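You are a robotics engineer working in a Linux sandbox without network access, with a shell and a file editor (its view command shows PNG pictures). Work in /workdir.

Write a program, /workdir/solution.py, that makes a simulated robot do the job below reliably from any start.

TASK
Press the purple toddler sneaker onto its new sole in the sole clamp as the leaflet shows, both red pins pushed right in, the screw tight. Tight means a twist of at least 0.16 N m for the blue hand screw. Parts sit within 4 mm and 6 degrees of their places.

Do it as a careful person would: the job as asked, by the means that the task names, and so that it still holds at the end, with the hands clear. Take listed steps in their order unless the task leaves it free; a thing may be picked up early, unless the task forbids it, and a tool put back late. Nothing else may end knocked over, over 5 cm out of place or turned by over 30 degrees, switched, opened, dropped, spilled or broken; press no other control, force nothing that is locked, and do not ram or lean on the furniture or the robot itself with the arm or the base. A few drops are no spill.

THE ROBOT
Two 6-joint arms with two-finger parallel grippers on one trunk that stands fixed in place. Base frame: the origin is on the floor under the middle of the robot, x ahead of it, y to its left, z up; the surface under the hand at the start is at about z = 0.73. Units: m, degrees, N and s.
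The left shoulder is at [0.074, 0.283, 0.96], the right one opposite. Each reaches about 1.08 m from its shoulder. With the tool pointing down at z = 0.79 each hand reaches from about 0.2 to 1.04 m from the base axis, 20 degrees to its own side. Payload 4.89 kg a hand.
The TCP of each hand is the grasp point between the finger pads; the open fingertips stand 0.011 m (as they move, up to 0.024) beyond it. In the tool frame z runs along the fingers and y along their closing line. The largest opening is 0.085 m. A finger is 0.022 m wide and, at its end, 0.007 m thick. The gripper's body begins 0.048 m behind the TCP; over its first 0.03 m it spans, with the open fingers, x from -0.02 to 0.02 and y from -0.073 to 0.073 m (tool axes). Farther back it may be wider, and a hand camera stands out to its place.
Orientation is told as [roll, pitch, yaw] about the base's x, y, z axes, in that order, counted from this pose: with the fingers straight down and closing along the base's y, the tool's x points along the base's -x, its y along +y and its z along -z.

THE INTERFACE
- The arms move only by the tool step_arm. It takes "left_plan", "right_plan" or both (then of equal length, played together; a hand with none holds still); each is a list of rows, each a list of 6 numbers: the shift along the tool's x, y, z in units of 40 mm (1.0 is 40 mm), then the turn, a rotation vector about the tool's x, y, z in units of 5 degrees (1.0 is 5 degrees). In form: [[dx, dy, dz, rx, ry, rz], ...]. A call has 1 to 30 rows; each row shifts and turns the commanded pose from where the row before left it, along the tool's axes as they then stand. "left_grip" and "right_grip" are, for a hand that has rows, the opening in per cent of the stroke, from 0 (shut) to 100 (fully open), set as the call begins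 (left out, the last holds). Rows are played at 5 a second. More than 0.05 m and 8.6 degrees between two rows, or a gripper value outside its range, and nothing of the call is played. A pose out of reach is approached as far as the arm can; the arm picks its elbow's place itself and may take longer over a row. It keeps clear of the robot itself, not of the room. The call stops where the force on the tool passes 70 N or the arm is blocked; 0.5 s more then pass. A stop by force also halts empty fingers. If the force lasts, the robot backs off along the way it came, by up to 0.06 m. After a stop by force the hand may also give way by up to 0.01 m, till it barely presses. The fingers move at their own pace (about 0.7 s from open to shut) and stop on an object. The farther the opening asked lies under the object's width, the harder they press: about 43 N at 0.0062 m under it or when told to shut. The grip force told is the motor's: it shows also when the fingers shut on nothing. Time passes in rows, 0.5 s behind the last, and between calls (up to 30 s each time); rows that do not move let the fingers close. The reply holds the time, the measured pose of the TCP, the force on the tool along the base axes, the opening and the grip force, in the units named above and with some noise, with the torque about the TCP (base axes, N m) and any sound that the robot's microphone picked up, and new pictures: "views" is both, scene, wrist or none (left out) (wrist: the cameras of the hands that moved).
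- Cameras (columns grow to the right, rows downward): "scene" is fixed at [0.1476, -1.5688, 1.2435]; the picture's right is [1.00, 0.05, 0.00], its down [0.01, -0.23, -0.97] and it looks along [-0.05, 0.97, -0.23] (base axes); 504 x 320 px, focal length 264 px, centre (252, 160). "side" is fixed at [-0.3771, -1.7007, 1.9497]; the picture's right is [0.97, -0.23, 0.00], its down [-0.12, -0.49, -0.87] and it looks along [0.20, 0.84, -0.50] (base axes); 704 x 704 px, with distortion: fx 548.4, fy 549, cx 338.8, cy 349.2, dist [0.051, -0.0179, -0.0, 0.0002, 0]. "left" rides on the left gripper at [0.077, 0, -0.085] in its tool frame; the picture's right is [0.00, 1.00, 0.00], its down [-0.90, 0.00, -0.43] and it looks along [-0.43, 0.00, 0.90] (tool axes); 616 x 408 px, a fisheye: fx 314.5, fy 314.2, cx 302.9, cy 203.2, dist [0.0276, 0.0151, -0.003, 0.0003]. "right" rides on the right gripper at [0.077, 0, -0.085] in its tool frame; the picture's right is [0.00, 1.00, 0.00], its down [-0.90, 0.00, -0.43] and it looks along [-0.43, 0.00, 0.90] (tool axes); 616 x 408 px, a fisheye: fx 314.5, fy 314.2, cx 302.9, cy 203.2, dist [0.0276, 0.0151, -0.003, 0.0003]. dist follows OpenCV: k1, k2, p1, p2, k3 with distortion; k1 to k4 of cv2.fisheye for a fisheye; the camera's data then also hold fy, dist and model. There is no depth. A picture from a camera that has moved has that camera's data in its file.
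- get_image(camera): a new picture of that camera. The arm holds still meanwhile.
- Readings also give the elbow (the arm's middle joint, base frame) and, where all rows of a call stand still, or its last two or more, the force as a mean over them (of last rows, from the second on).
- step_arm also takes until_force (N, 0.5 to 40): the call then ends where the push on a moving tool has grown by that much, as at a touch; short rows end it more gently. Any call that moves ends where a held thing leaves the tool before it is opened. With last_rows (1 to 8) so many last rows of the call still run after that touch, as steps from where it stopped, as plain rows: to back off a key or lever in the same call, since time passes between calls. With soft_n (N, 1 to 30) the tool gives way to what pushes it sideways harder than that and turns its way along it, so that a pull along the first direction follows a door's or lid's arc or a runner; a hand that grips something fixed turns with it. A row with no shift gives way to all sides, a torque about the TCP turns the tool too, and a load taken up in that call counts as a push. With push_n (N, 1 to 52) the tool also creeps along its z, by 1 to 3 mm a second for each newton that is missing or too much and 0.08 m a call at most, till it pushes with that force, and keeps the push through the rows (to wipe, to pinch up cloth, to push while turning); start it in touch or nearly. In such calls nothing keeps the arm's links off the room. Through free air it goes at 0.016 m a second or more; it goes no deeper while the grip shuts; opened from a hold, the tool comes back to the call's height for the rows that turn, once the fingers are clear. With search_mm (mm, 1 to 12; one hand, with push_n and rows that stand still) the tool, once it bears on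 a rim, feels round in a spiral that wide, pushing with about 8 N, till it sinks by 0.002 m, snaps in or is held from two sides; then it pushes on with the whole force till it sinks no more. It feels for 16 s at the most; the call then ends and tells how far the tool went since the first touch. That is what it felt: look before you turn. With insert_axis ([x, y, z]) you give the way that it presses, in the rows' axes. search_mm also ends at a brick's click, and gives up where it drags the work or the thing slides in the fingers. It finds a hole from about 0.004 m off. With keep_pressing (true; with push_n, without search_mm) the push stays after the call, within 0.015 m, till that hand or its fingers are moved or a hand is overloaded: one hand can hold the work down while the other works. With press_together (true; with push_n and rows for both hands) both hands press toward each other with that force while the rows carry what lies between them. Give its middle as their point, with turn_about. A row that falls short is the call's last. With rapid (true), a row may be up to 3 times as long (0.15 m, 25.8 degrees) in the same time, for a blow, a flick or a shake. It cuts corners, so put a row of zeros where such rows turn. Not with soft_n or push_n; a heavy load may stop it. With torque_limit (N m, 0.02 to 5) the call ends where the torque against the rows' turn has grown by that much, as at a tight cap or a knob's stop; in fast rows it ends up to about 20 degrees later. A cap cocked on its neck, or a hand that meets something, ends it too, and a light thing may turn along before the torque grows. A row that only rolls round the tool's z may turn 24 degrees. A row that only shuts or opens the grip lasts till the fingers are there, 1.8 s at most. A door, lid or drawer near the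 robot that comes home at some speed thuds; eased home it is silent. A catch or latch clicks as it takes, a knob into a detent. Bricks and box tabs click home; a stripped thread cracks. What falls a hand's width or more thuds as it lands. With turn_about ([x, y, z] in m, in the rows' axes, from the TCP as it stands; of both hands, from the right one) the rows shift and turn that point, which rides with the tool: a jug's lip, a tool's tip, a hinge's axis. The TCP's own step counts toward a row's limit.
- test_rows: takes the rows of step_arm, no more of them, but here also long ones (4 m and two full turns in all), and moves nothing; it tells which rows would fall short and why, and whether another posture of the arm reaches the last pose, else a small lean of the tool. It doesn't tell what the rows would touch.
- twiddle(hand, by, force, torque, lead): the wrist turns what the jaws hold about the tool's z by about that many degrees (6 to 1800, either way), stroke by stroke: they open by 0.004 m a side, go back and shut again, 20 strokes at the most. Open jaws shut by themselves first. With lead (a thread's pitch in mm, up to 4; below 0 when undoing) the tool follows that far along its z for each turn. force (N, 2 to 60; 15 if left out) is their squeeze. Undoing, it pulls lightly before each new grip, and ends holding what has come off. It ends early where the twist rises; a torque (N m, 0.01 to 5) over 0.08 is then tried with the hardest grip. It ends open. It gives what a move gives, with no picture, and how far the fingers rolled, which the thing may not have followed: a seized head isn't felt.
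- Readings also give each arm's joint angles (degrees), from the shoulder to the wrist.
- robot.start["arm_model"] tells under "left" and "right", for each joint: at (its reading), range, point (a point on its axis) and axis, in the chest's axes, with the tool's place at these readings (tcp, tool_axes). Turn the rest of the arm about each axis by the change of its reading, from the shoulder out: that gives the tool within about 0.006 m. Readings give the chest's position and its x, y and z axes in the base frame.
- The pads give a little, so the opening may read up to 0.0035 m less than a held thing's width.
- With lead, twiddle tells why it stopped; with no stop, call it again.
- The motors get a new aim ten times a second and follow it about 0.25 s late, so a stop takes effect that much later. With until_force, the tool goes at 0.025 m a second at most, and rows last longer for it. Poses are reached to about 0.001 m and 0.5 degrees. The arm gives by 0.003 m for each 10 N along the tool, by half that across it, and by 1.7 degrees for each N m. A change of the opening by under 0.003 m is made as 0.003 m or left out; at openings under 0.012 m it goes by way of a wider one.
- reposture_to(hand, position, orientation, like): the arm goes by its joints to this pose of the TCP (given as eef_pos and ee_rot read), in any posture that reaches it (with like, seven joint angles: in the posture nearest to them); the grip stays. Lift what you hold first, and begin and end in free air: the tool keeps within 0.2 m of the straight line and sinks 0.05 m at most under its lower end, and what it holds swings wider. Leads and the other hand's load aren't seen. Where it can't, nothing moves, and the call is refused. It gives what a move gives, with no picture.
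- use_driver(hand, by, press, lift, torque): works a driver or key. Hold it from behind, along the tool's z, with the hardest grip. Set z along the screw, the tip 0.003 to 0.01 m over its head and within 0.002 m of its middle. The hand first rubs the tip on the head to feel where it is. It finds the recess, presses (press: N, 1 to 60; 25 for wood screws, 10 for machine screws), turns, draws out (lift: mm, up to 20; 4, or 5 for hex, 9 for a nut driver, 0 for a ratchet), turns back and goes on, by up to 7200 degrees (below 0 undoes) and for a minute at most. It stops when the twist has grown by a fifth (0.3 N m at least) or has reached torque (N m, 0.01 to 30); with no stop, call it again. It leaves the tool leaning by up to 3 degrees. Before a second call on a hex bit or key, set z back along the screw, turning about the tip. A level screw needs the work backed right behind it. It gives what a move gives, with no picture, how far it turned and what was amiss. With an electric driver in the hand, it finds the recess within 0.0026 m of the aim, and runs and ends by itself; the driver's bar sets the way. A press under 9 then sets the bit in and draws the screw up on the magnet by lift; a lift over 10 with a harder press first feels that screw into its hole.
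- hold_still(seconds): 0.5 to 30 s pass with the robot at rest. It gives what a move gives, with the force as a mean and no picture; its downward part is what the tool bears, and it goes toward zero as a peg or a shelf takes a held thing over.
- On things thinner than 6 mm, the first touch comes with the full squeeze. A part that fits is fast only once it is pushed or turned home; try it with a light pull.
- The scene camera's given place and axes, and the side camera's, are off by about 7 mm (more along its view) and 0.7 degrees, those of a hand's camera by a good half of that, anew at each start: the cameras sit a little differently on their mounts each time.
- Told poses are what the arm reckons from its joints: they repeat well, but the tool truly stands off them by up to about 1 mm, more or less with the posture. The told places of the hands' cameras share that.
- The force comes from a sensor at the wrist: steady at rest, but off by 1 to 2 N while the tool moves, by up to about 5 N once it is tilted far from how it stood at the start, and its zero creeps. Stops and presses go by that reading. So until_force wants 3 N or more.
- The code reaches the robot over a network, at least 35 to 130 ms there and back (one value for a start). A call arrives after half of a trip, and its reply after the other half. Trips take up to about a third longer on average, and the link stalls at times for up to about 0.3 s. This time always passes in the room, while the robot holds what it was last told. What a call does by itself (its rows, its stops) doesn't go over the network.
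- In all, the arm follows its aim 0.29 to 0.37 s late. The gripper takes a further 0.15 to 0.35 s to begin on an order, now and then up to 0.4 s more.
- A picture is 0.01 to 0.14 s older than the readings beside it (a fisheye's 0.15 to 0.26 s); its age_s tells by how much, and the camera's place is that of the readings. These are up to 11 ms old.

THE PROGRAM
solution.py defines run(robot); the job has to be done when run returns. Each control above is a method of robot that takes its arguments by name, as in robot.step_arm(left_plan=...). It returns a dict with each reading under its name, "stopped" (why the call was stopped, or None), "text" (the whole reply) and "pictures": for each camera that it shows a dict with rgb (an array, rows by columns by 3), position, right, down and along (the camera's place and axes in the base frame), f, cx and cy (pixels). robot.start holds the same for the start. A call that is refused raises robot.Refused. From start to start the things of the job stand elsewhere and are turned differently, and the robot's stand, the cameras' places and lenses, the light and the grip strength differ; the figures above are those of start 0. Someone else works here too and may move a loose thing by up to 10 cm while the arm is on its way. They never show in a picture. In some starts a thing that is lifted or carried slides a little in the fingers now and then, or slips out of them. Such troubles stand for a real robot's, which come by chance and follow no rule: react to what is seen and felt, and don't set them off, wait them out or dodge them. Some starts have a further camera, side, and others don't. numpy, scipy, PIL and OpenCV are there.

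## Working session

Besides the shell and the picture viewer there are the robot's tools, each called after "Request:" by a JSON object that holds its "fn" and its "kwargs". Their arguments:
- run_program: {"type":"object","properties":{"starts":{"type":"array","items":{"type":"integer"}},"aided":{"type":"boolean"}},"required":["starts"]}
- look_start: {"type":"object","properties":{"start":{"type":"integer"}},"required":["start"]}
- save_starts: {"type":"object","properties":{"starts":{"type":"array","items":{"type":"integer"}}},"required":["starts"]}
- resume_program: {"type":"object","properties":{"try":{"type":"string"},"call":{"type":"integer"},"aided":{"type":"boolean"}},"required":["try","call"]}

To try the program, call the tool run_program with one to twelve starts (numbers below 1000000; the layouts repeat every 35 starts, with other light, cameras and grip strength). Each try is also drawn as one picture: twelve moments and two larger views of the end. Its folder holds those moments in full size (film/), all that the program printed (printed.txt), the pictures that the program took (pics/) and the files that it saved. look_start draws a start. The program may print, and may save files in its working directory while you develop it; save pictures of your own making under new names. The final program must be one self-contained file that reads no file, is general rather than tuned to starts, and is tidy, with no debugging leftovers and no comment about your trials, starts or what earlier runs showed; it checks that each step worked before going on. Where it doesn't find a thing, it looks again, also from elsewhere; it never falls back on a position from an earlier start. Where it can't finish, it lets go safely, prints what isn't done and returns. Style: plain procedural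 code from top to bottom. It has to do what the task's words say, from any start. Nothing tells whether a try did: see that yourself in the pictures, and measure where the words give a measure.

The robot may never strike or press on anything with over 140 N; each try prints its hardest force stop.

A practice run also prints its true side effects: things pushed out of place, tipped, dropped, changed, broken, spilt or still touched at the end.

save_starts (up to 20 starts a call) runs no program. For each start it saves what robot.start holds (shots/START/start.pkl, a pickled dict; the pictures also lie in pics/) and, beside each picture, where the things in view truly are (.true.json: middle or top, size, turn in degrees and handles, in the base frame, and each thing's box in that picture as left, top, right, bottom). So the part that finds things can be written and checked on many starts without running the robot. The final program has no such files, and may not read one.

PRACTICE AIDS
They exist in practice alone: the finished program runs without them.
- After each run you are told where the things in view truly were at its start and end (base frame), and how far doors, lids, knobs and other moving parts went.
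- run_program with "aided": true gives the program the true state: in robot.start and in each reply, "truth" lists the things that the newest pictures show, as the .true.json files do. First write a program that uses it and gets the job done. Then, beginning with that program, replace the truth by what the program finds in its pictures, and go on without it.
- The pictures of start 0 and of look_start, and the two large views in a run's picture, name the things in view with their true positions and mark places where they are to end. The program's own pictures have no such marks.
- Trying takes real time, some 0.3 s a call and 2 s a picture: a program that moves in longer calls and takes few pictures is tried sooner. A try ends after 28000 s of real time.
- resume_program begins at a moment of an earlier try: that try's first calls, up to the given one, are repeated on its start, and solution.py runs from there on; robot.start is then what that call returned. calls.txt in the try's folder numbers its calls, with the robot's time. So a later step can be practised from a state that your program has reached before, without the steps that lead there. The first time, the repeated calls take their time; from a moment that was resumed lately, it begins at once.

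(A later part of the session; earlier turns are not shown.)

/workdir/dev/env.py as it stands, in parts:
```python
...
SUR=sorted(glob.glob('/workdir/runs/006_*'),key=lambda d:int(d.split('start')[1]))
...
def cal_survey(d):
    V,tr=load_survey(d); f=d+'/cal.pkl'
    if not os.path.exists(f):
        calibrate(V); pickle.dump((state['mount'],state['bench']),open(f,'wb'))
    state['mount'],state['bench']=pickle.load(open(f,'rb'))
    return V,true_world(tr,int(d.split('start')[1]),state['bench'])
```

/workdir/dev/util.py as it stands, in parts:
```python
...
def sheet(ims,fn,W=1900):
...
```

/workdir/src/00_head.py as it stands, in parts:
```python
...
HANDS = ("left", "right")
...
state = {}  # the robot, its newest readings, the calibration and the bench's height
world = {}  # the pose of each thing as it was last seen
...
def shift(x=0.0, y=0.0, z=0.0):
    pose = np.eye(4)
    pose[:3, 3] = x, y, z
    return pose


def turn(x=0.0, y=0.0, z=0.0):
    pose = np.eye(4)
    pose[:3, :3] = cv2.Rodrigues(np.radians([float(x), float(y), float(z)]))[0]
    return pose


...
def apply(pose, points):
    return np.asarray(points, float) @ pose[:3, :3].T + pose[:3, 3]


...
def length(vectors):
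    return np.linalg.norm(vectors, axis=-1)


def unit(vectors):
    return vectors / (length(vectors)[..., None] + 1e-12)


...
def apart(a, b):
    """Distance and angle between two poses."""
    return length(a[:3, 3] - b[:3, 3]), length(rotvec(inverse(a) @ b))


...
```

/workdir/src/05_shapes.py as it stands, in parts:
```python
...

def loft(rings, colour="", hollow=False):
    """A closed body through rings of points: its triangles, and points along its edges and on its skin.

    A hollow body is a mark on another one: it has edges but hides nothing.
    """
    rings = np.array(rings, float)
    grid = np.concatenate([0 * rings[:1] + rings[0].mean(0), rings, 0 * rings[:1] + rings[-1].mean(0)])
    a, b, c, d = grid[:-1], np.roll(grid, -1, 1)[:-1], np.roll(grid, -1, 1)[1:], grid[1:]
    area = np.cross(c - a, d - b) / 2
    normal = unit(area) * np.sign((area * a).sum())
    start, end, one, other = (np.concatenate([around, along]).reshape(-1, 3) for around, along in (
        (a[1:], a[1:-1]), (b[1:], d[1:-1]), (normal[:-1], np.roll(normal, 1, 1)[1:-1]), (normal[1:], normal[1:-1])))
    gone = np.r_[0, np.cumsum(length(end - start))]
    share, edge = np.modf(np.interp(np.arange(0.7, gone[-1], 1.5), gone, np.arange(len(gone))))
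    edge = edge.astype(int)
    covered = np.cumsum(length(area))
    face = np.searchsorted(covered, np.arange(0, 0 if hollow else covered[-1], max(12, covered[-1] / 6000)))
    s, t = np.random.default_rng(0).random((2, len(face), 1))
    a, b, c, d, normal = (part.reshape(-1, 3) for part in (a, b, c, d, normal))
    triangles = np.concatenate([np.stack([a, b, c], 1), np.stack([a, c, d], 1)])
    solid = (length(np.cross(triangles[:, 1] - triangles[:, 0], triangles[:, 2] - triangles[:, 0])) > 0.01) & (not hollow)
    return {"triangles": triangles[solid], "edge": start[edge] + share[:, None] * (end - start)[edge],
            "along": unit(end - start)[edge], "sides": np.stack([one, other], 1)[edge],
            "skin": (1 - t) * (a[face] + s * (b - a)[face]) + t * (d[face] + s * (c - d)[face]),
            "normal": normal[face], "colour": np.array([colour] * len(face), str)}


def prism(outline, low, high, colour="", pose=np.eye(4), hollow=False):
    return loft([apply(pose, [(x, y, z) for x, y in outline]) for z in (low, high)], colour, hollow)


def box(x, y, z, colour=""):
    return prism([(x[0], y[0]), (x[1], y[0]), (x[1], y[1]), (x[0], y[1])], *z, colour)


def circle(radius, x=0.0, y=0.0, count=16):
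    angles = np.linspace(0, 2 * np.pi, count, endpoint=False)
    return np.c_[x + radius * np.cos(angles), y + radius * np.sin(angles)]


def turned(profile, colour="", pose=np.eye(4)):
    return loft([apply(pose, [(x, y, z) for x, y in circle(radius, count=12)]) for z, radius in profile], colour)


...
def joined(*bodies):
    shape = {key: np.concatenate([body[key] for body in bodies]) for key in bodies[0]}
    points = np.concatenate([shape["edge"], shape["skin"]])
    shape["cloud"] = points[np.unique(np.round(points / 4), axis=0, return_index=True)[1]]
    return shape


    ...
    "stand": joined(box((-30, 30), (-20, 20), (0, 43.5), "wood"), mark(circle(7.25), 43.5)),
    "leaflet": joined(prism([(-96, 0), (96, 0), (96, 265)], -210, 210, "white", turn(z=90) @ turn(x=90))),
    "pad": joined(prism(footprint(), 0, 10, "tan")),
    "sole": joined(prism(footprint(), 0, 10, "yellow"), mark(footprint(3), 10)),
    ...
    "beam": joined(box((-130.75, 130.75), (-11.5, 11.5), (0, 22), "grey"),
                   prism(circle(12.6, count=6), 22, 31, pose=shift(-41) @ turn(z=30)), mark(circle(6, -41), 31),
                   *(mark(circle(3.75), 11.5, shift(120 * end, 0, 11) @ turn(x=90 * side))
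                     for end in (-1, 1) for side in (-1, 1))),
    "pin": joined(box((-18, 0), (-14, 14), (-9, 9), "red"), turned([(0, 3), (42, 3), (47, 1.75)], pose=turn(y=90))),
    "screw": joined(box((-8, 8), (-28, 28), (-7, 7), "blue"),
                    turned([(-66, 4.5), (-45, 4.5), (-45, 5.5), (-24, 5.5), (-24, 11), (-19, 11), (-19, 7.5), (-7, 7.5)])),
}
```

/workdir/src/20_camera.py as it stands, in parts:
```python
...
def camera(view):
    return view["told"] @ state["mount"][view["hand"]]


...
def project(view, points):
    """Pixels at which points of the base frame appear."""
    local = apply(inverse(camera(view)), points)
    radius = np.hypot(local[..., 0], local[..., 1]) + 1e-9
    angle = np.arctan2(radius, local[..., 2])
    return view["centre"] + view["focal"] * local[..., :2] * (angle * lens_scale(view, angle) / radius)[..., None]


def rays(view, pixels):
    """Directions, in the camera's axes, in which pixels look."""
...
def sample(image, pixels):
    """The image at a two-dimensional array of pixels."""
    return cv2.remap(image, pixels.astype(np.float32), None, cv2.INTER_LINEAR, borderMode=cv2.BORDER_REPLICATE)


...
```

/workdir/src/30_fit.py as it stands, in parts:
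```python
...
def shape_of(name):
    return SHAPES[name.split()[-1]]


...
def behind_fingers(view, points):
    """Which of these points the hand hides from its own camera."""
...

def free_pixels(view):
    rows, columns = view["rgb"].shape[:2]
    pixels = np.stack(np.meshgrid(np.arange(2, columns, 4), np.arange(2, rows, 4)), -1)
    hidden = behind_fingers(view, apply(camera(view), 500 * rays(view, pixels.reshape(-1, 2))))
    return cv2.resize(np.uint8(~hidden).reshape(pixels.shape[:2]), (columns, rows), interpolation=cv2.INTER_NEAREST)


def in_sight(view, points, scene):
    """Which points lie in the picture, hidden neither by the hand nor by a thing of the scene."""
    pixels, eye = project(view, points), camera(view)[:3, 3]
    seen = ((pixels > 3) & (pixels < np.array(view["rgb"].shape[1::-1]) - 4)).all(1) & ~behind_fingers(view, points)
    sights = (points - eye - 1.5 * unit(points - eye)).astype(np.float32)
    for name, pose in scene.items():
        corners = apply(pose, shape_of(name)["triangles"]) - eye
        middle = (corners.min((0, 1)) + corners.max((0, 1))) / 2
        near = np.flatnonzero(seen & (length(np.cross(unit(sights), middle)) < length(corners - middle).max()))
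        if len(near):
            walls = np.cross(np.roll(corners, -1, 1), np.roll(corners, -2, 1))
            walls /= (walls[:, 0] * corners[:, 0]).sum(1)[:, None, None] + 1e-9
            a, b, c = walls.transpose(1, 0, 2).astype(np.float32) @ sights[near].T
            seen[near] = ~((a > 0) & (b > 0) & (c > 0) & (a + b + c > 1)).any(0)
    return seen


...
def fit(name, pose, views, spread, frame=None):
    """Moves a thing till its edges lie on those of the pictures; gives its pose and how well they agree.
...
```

View /workdir/v/a.png

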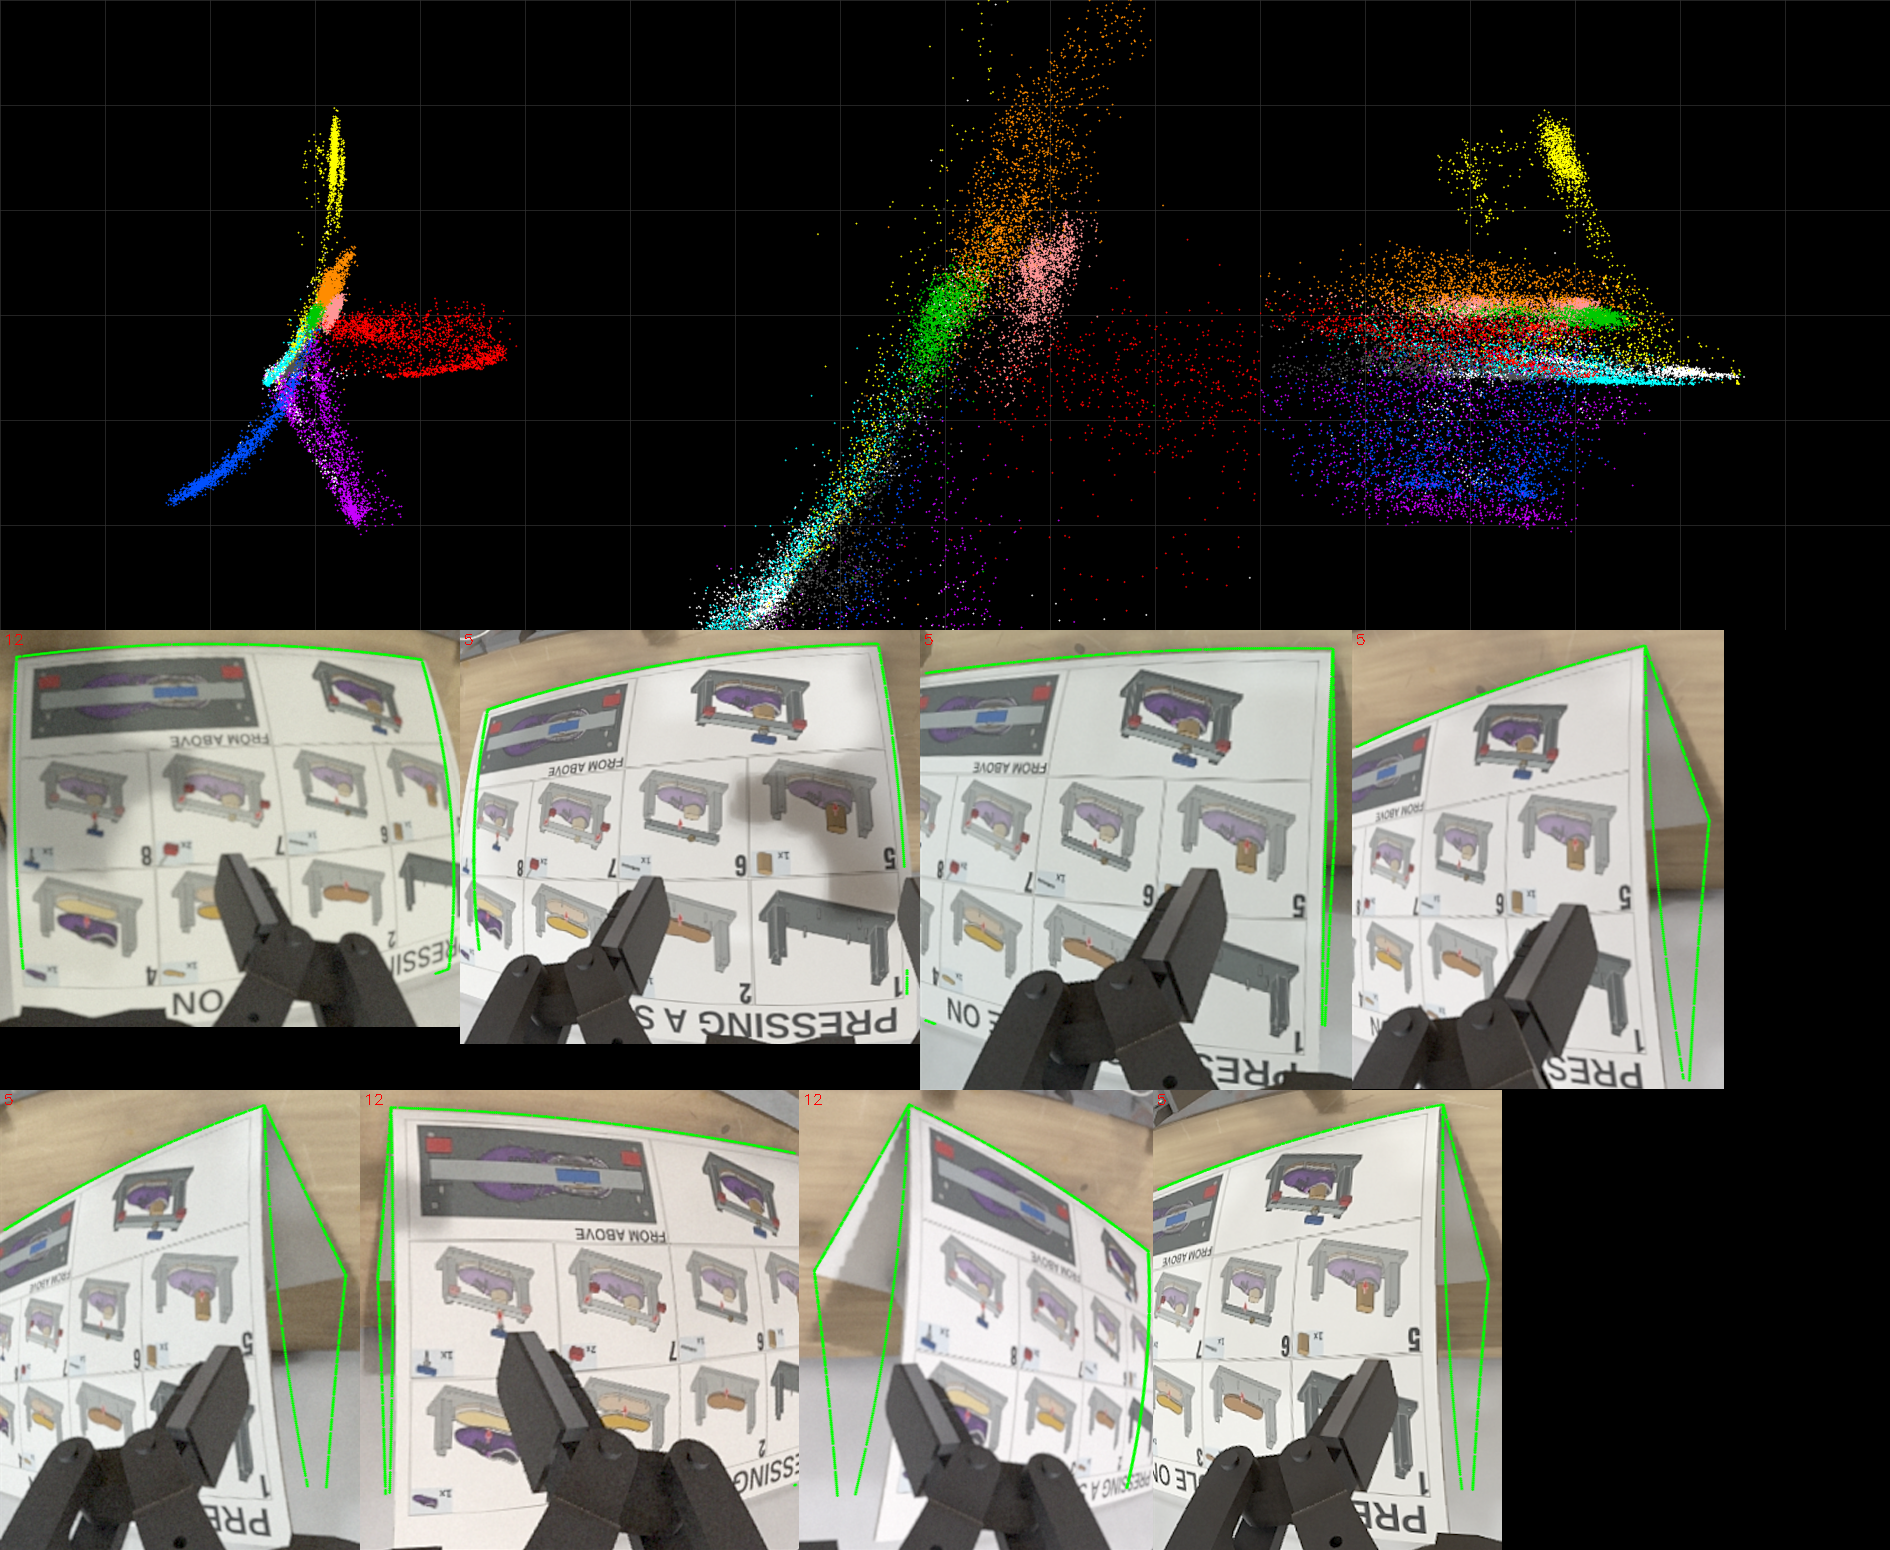

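```bash
cd /workdir && python - <<'E'
p='/workdir/src/05_shapes.py'; s=open(p).read()
s=s.replace('''    "leaflet": joined(prism([(-96, 0), (96, 0), (96, 265)], -210, 210, "white", turn(z=90) @ turn(x=90))),
''','''    "leaflet": joined(prism([(-96, 0), (-94, 0), (40, 265), (38, 265)], -210, 210, "grey", turn(z=90) @ turn(x=90)),
                      box((-210, 210), (-94, 96), (0, 2), "grey")),
''')
s=s.replace('"dark"','"grey"')
s=s.replace('''prism(circle(12.6, count=6), 22, 31, pose=shift(-41) @ turn(z=30))''','''prism(circle(12.6, count=6), 22, 31, "yellow", shift(-41) @ turn(z=30))''')
s=s.replace('''box((-18, 0), (-14, 14), (-9, 9), "red"), turned([(0, 3), (42, 3), (47, 1.75)], pose=turn(y=90))),''','''box((-17.5, -0.5), (-13.5, 13.5), (-8.5, 8.5), "red"),
                  turned([(0, 3), (42, 3), (47, 1.75)], "grey", turn(y=90))),''')
s=s.replace('''box((-8, 8), (-28, 28), (-7, 7), "blue"),
                    turned([(-66, 4.5), (-45, 4.5), (-45, 5.5), (-24, 5.5), (-24, 11), (-19, 11), (-19, 7.5), (-7, 7.5)])),''','''box((-7.3, 7.3), (-27.3, 27.3), (-6.3, 6.3), "blue"), turned(SCREW, "grey")),''')
s=s.replace('''PEGS =''','''SCREW = [(-66, 4.5), (-45, 4.5), (-45, 5.5), (-24, 5.5), (-24, 11), (-19, 11), (-19, 7.5), (-7, 7.5)]
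PEGS =''')
open(p,'w').write(s)
E
cat > src/40_search.py <<'E'
# ---------------------------------------------------------------- finding things

# Limits of (pinkness, yellowness), both counted from the colour of the bench.
COLOURS = {"red": ((0.25, -0.38), (2, 0.2)), "purple": ((0.15, -2), (1, -0.33)), "blue": ((-0.4, -2), (0.12, -0.44)),
           "yellow": ((-1, 0.3), (0, 2)), "tan": ((0.04, -0.1), (0.14, 0.15)), "wood": ((-0.07, 0.045), (0.05, 0.4)),
           "grey": ((-0.12, -0.45), (0.12, -0.11))}
# The ways in which a thing can rest on the bench, the usual one first.
RESTS = {"pin": [shift(z=9), shift(z=14) @ turn(x=90), shift(z=18) @ turn(y=-90)],
         "screw": [shift(z=8.8) @ turn(y=-97), shift(z=66), shift(z=7) @ turn(y=180)],
         "block": [shift(), shift(0, 35, 13.5) @ turn(x=90)]}
CELL = 3.0


def hues(view):
    red, green, blue = np.moveaxis(np.log(cv2.GaussianBlur(view["smooth"], (0, 0), 1.0) + 8), 2, 0)
    return np.dstack([red - green - 0.55 * (green - blue), green - blue])


def bench_hue(views):
    """The commonest warm colour in these views."""
    found = np.concatenate([hues(view)[::4, ::4][view["smooth"][::4, ::4, 0] > 50] for view in views])
    return np.median(found[found[:, 1] > 0.12], axis=0)


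def painted(view, colour):
    """Where the view shows this colour."""
    if colour not in view:
        view[colour] = cv2.inRange(hues(view) - state["hue"][view["hand"]], *COLOURS[colour])
    return view[colour]


def colour_share(name, pose, views):
    """How much of the thing would be in sight, and how much of that has its colours."""
    shape = shape_of(name)
    every = len(shape["skin"]) // 400 + 1
    points, colours = apply(pose, shape["skin"][::every]), shape["colour"][::every]
    normals, sums = shape["normal"][::every] @ pose[:3, :3].T, np.zeros(2)
    for view in views:
        facing = np.maximum(0, (unit(camera(view)[:3, 3] - points) * normals).sum(1))
        weight = facing * in_sight(view, points, {**world, name: pose}) / facing.sum()
        right = sum(sample(painted(view, colour), project(view, points)[None])[0] / 255 * (colours == colour)
                    for colour in set(colours))
        sums += weight.sum(), weight @ right
    return sums[0], sums[1] / (sums[0] + 0.05)


def good_views(name, pose, views, count):
    """The views that show most of the thing, from nearby."""
    cloud = shape_of(name)["cloud"]
    points = apply(pose, cloud[::len(cloud) // 40])
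    others = {other: place for other, place in world.items() if other != name}
    worth = [in_sight(view, points, others).mean() ** 2 / length(camera(view)[:3, 3] - points.mean(0)) for view in views]
    return [views[i] for i in np.argsort(worth)[::-1][:count] if worth[i] > 0]


def colour_map(views, colour, grid, heights):
    """For each cell of the bench, the share of the views that show this colour at these heights over it."""
    votes, voters = 0.0, 0.2
    for view, height in itertools.product(views, heights):
        points = grid + [0, 0, height]
        pixels = project(view, points)
        weight = sample(free_pixels(view), pixels) * 350 / length(points - camera(view)[:3, 3])
        votes, voters = votes + weight * sample(painted(view, colour), pixels) / 255, voters + weight
    return np.float32(votes / voters)


def stencil(points, size):
    """A filter that answers to a patch shaped like these points from above."""
    inside = np.zeros((2 * size + 1, 2 * size + 1), np.uint8)
    inside[tuple(np.round(points[:, :2] / CELL + size).astype(int).T)] = 1
    inside = cv2.morphologyEx(inside, cv2.MORPH_CLOSE, np.ones((3, 3), np.uint8))
    around = cv2.dilate(inside, cv2.getStructuringElement(cv2.MORPH_ELLIPSE, (9, 9))) - inside
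    return np.float32(inside / inside.sum() - around / around.sum())


def likely_poses(name, rest, views, area, count):
    """The places in the area where the colours fit the thing best."""
    shape = shape_of(name)
    grid = np.stack(np.meshgrid(*(np.arange(*span, CELL) for span in area), [state["bench"]], indexing="ij"), -1)[:, :, 0]
    skin, yaws = apply(rest, shape["skin"]), np.arange(0, 360, 6)
    size, scores = int(length(skin[:, :2]).max() / CELL) + 6, 0.0
    for colour in set(shape["colour"]):
        points = skin[shape["colour"] == colour]
        votes = colour_map(views, colour, grid, np.unique(np.percentile(points[:, 2], [35, 60]).round()))
        scores += np.array([cv2.filter2D(votes, -1, stencil(apply(turn(z=yaw), points), size), borderType=cv2.BORDER_REPLICATE)
                            for yaw in yaws])
    poses = []
    for _ in range(count):
        k, i, j = np.unravel_index(scores.argmax(), scores.shape)
        if scores[k, i, j] > 0.08:
            poses.append(shift(*grid[i, j]) @ turn(z=yaws[k]) @ rest)
        scores[np.arange(k - 6, k + 7) % len(yaws), max(i - 8, 0):i + 9, max(j - 8, 0):j + 9] = 0
    return poses


def judged(name, pose, views, spread):
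    """Fits a thing on the bench; gives how convincing that is, and its pose."""
    views = good_views(name, pose, views, 5)
    pose, agreement = fit(name, pose, views, spread)
    return agreement * colour_share(name, pose, views)[1], pose, agreement


E
python - <<'E'
p='/workdir/src/30_fit.py'; s=open(p).read()
a=s.index('def free_pixels'); b=s.index('def in_sight')
s=s[:a]+'''def free_pixels(view):
    """One where the picture shows the room; zero on the hand and along the picture's rim."""
    if "free" not in view:
        rows, columns = view["rgb"].shape[:2]
        pixels = np.stack(np.meshgrid(np.arange(2, columns, 4), np.arange(2, rows, 4)), -1)
        hidden = behind_fingers(view, apply(camera(view), 500 * rays(view, pixels.reshape(-1, 2))))
        view["free"] = np.pad(cv2.resize(np.uint8(~hidden).reshape(pixels.shape[:2]), (columns - 2, rows - 2)), 1)
    return view["free"]


'''+s[b:]
open(p,'w').write(s)
E
cd dev && cat > /tmp/a.py <<'E'
exec(open('env.py').read())
for d in SUR[:int(sys.argv[1])]:
    V,W=cal_survey(d); state['hue']={h:bench_hue([v for v in V if v['hand']==h]) for h in HANDS}
    print(d[-7:])
    for name in ['clamp','leaflet','stand','sneaker','sole','pad','beam','block','screw','first pin']:
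        t=time.time(); k=name.split()[-1]
        area=[(560,1220),(-560,620)]
        C=likely_poses(name,RESTS.get(k,[shift()])[0],V,area,5); t1=time.time()-t
        R=[judged(name,P,V,[4,4,0,0,0,6]) for P in C]
        s=''
        for q,P,a in R:
            e=min([apart(P,W[n]@S) for n in W if n.split()[-1]==k for S in ([shift(),turn(z=180)] if k in('block','stand') else [shift()])],key=sum)
            s+=' | %.2f %.2f %5.1f %5.1f'%(q,a,*e)
        world[name]=max(R,key=lambda r:r[0])[1]
        print('%-8s %.1f %.1f'%(k,t1,time.time()-t),s)
E
python /tmp/a.py 4
```

```text
_start0Traceback (most recent call last):
  File "/tmp/a.py", line 8, in <module>
    C=likely_poses(name,RESTS.get(k,[shift()])[0],V,area,5); t1=time.time()-t
  File "/workdir/src/40_search.py", line 84, in likely_poses
    votes = colour_map(views, colour, grid, np.unique(np.percentile(points[:, 2], [35, 60]).round()))
  File "/workdir/src/40_search.py", line 62, in colour_map
    weight = sample(free_pixels(view), pixels) * 350 / length(points - camera(view)[:3, 3])
             ~~~~~~~~~~~~~~~~~~~~~~~~~~~~~~~~~~^~~~~
OverflowError: Python integer 350 out of bounds for uint8
```

```bash
cd /workdir/dev && sed -i 's/pixels) \* 350 \//pixels) * 350.0 \//' ../src/40_search.py && python /tmp/a.py 4
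```

```text
_start0Traceback (most recent call last):
  File "/tmp/a.py", line 8, in <module>
    C=likely_poses(name,RESTS.get(k,[shift()])[0],V,area,5); t1=time.time()-t
  File "/workdir/src/40_search.py", line 84, in likely_poses
    votes = colour_map(views, colour, grid, np.unique(np.percentile(points[:, 2], [35, 60]).round()))
  File "/workdir/src/40_search.py", line 63, in colour_map
    votes, voters = votes + weight * sample(painted(view, colour), pixels) / 255, voters + weight
                                            ~~~~~~~^^^^^^^^^^^^^^
  File "/workdir/src/40_search.py", line 28, in painted
    view[colour] = cv2.inRange(hues(view) - state["hue"][view["hand"]], *COLOURS[colour])
                                                                         ~~~~~~~^^^^^^^^
KeyError: np.str_('')
```

```bash
cd /workdir/dev && sed -i 's/colour=""/colour="grey"/' ../src/05_shapes.py && python /tmp/a.py 4
```

```text
_start0
clamp    0.6 1.0  | 0.32 0.35   0.4 180.0 | 0.41 0.45   0.5   0.0 | 0.17 0.20  27.5 180.0 | 0.20 0.23  27.5   0.1 | 0.18 0.21  24.0 179.9
leaflet  0.4 0.7  | 0.09 0.11  42.7 179.3 | 0.08 0.10  49.7 178.2 | 0.08 0.09  81.5 173.1 | 0.03 0.05 706.0 100.1 | 0.08 0.10  46.9 178.4
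stand    0.4 0.7  | 0.10 0.13 168.2  23.9 | 0.10 0.13 168.2  23.9 | 0.09 0.19 813.2  89.6 | 0.11 0.20 813.2  89.6 | 0.08 0.16 808.7  88.7
sneaker  0.4 0.9  | 0.27 0.46   0.7   0.0 | 0.08 0.15   4.0 174.1 | 0.06 0.13  55.0 171.9 | 0.06 0.12  19.7  18.0 | 0.05 0.12  73.4 176.0
sole     0.4 0.8  | 0.49 0.58   1.3   0.7 | 0.20 0.28   2.3 179.9 | 0.15 0.23  21.6 176.7 | 0.32 0.39   6.6   0.8 | 0.21 0.30  15.3   0.8
pad      0.4 0.8  | 0.49 0.52   0.7   0.0 | 0.19 0.21   3.4 179.8 | 0.18 0.21  23.7   0.1 | 0.09 0.11  37.2 179.0 | 0.15 0.18  28.2   1.3
beam     0.6 1.1  | 0.42 0.44   0.4   0.0 | 0.21 0.32  82.2 180.0 | 0.30 0.35   0.4 180.0 | 0.05 0.15  73.9 127.1 | 0.02 0.13  31.9  46.0
block    0.3 0.7  | 0.08 0.18 794.2  73.3 | 0.08 0.17 794.2  73.2 | 0.06 0.15 797.1  56.2 | 0.06 0.15 797.2  56.0 | 0.04 0.13 799.6  40.6
screw    0.7 1.2  | 0.32 0.37   0.6   0.1 | 0.11 0.21   1.6 180.0 | 0.07 0.12  11.1  23.8 | 0.04 0.08  14.4  38.4 | 0.06 0.14  24.6 101.1
pin      0.8 1.2  | 0.49 0.53   0.8   0.2 | 0.43 0.50   0.6   0.7 | 0.24 0.34  18.0 179.8 | 0.23 0.34  17.8 178.5 | 0.05 0.20  45.9 179.9
_start1
clamp    0.6 0.9  | 0.33 0.35   0.5 179.9 | 0.43 0.45   0.6   0.0 | 0.18 0.20  24.7 180.0 | 0.21 0.25  26.8   0.0 | 0.18 0.21  26.2 179.9
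leaflet  0.4 0.6  | 0.05 0.07 638.6  84.7 | 0.09 0.12 725.3 172.3 | 0.08 0.09 721.0 161.1 | 0.04 0.04 634.2  91.1 | 0.14 0.17  45.4 174.9
stand    0.4 0.8  | 0.08 0.11 187.0  75.5 | 0.08 0.11 187.4  75.8 | 0.06 0.10 201.5  57.3 | 0.06 0.10 201.5  56.6 | 0.06 0.09 188.8  42.3
sneaker  0.4 0.9  | 0.29 0.49   0.3   0.4 | 0.09 0.17   4.4 178.4 | 0.05 0.12  61.1 179.7 | 0.08 0.17  31.0   2.9 | 0.05 0.10  32.4 175.3
sole     0.4 0.9  | 0.52 0.61   1.3   0.3 | 0.23 0.27   2.3 179.7 | 0.18 0.23  21.8 179.6 | 0.35 0.41   6.6   0.2 | 0.27 0.31  15.3   0.6
pad      0.4 0.9  | 0.47 0.48   1.1   0.8 | 0.17 0.18   2.8 178.8 | 0.27 0.28   8.8   0.2 | 0.20 0.22  18.0   0.2 | 0.11 0.13  20.5 179.5
beam     0.7 1.2  | 0.54 0.57   0.2   0.1 | 0.32 0.44  82.0 180.0 | 0.39 0.47   0.3 180.0 | 0.11 0.23 149.3   0.1 | 0.04 0.14  77.5 141.8
block    0.3 0.7  | 0.40 0.42   0.4   0.2 | 0.40 0.42   0.4   0.3 | 0.09 0.15  10.9  53.5 | 0.12 0.17   9.0  42.7 | 0.02 0.06 785.6  87.7
screw    0.7 1.2  | 0.29 0.39   0.5   0.8 | 0.08 0.18   0.5 178.7 | 0.04 0.06 920.5 118.7 | 0.07 0.17  25.9 101.1 | 0.04 0.10 907.8  51.1
pin      0.8 1.3  | 0.46 0.50   0.3   0.9 | 0.49 0.53   0.9   0.5 | 0.30 0.36  18.1 177.4 | 0.23 0.36  19.0 179.3 | 0.04 0.16  46.5 178.8
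_start2
clamp    0.6 1.0  | 0.34 0.36   0.5 180.0 | 0.42 0.45   0.4   0.0 | 0.17 0.20  26.3 179.9 | 0.21 0.25  23.3   0.0 | 0.16 0.20  25.7 179.9
leaflet  0.4 0.7  | 0.11 0.13  37.4 179.3 | 0.10 0.13  64.1 179.5 | 0.05 0.06  58.4 169.9 | 0.08 0.09  31.8 172.3 | 0.41 0.44   2.4 179.9
stand    0.4 0.8  | 0.11 0.15 191.0  89.2 | 0.11 0.14 191.0  89.4 | 0.10 0.14 195.2  34.5 | 0.11 0.13 198.6  48.4 | 0.08 0.18 808.4  89.6
sneaker  0.4 0.9  | 0.27 0.45   0.4   0.1 | 0.08 0.15   3.8 179.1 | 0.06 0.13  58.5 173.5 | 0.10 0.19  19.1   2.5 | 0.04 0.11  34.0  44.1
sole     0.4 0.9  | 0.51 0.59   1.5   0.1 | 0.23 0.27   2.9 179.7 | 0.27 0.31  16.2   0.3 | 0.20 0.25  21.1 179.7 | 0.24 0.30  18.5   2.5
pad      0.4 0.9  | 0.45 0.48   1.2   0.1 | 0.19 0.22   4.3 179.7 | 0.27 0.29   7.0   0.4 | 0.24 0.27   8.3   0.6 | 0.10 0.13  18.8 179.0
beam     0.7 1.1  | 0.43 0.46   0.4   0.1 | 0.22 0.33  81.8 179.9 | 0.04 0.12  52.1  78.7 | 0.04 0.13  72.7 125.2 | 0.33 0.40   0.8 179.9
block    0.3 0.7  | 0.10 0.14  18.4  62.8 | 0.10 0.15  18.4  62.3 | 0.06 0.14 644.0  53.7 | 0.06 0.14 644.0  54.3 | 0.02 0.07 627.5  74.2
screw    0.7 1.1  | 0.28 0.36   1.2   0.5 | 0.11 0.22   0.4 179.8 | 0.03 0.09  18.2  50.1 | 0.06 0.12 894.9 102.9 | 0.09 0.15 938.2   9.1
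pin      0.8 1.2  | 0.46 0.51   0.7   0.0 | 0.45 0.50   0.3   0.2 | 0.21 0.32  18.1 179.9 | 0.23 0.35  17.7 178.4 | 0.04 0.18  46.5 179.9
_start4
clamp    0.6 1.0  | 0.35 0.38   0.2 179.9 | 0.43 0.47   0.3   0.1 | 0.18 0.20  23.5 180.0 | 0.20 0.25  26.4   0.0 | 0.17 0.20  26.2 180.0
leaflet  0.4 0.7  | 0.02 0.09 272.6 169.5 | 0.01 0.09 280.4 176.8 | 0.02 0.10 272.7 171.0 | 0.13 0.15  44.4 179.9 | 0.02 0.07 256.9  12.8
stand    0.4 0.8  | 0.07 0.11 214.0  35.6 | 0.07 0.11 214.0  36.2 | 0.07 0.10 219.4  11.7 | 0.06 0.10 211.7  66.8 | 0.09 0.18 809.6  89.5
sneaker  0.4 0.9  | 0.32 0.53   1.4   0.7 | 0.10 0.21   3.9 173.9 | 0.11 0.20  11.7   8.6 | 0.06 0.15  59.3 175.2 | 0.04 0.11  44.3  25.9
sole     0.4 0.9  | 0.45 0.53   0.9   0.2 | 0.19 0.28   3.0 179.9 | 0.40 0.47   3.7   0.2 | 0.18 0.22  23.3 176.8 | 0.08 0.13  25.8 178.7
pad      0.4 0.9  | 0.45 0.46   0.5   0.0 | 0.17 0.18   3.9 179.4 | 0.25 0.26   9.7   0.0 | 0.15 0.16  24.5   1.8 | 0.08 0.10  24.9 179.8
beam     0.6 1.1  | 0.47 0.50   0.8   0.1 | 0.25 0.36  82.8 179.9 | 0.05 0.11  73.2 123.8 | 0.02 0.15  75.5 131.7 | 0.04 0.11  52.6  78.6
block    0.3 0.8  | 0.37 0.49   0.1   1.2 | 0.38 0.49   0.1   1.2 | 0.08 0.20 614.3  51.3 | 0.08 0.20 614.3  51.1 | 0.14 0.20   8.1  40.8
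screw    0.7 1.2  | 0.34 0.41   0.5   0.4 | 0.12 0.23   0.6 179.6 | 0.04 0.12  18.3  44.2 | 0.04 0.10  19.9  53.3 | 0.06 0.15  26.2  94.9
pin      0.8 1.2  | 0.44 0.49   0.8   0.2 | 0.45 0.49   1.0   0.7 | 0.23 0.35  17.9 179.9 | 0.22 0.33  19.1 178.3 | 0.05 0.18  46.4 179.2
```

```bash
cd /workdir/dev && cat > /tmp/b.py <<'E'
exec(open('env.py').read())
def edge_map(views, grid):
    votes, voters = 0.0, 0.3
    for view in views:
        pixels = project(view, grid)
        weight = cv2.erode(sample(free_pixels(view), pixels),np.ones((3,3))) * 350.0 / length(grid - camera(view)[:3, 3])
        flat = sample(cv2.GaussianBlur(view["smooth"],(0,0),1.0), pixels)
        hue = unit(flat)
        dx, dy = (3.5 * change - 2.5 * hue * (change * hue).sum(-1, keepdims=True) for change in np.gradient(flat, axis=(0, 1)))
        doubled = ((dx + 1j * dy) ** 2).sum(-1) / (length(flat) + 40) ** 2
        votes, voters = votes + weight * doubled / (abs(doubled) + 0.04 ** 2), voters + weight
    return votes / voters
ims=[]
for d in [SUR[0],SUR[2]]:
    V,W=cal_survey(d); state['hue']={h:bench_hue([v for v in V if v['hand']==h]) for h in HANDS}
    area=[(560,1220),(-560,620)]
    grid = np.stack(np.meshgrid(*(np.arange(*span, 2.0) for span in area), [state["bench"]], indexing="ij"), -1)[:, :, 0]
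    m=colour_map(V,'wood',grid,[20,40]); ims.append(np.uint8(255*m)[::-1,::-1])
    m=colour_map(V,'grey',grid,[2]); ims.append(np.uint8(255*m)[::-1,::-1])
    for h in (0,10,43,69):
        e=edge_map(V,grid+[0,0,h]); hsv=np.dstack([np.angle(e)%(2*np.pi)*90/np.pi,255+0*abs(e),np.clip(abs(e)*400,0,255)]).astype(np.uint8)
        ims.append(cv2.cvtColor(hsv,cv2.COLOR_HSV2BGR)[::-1,::-1])
sheet(ims,'../v/a.png')
E
python /tmp/b.py
```

```text
(no output)
```

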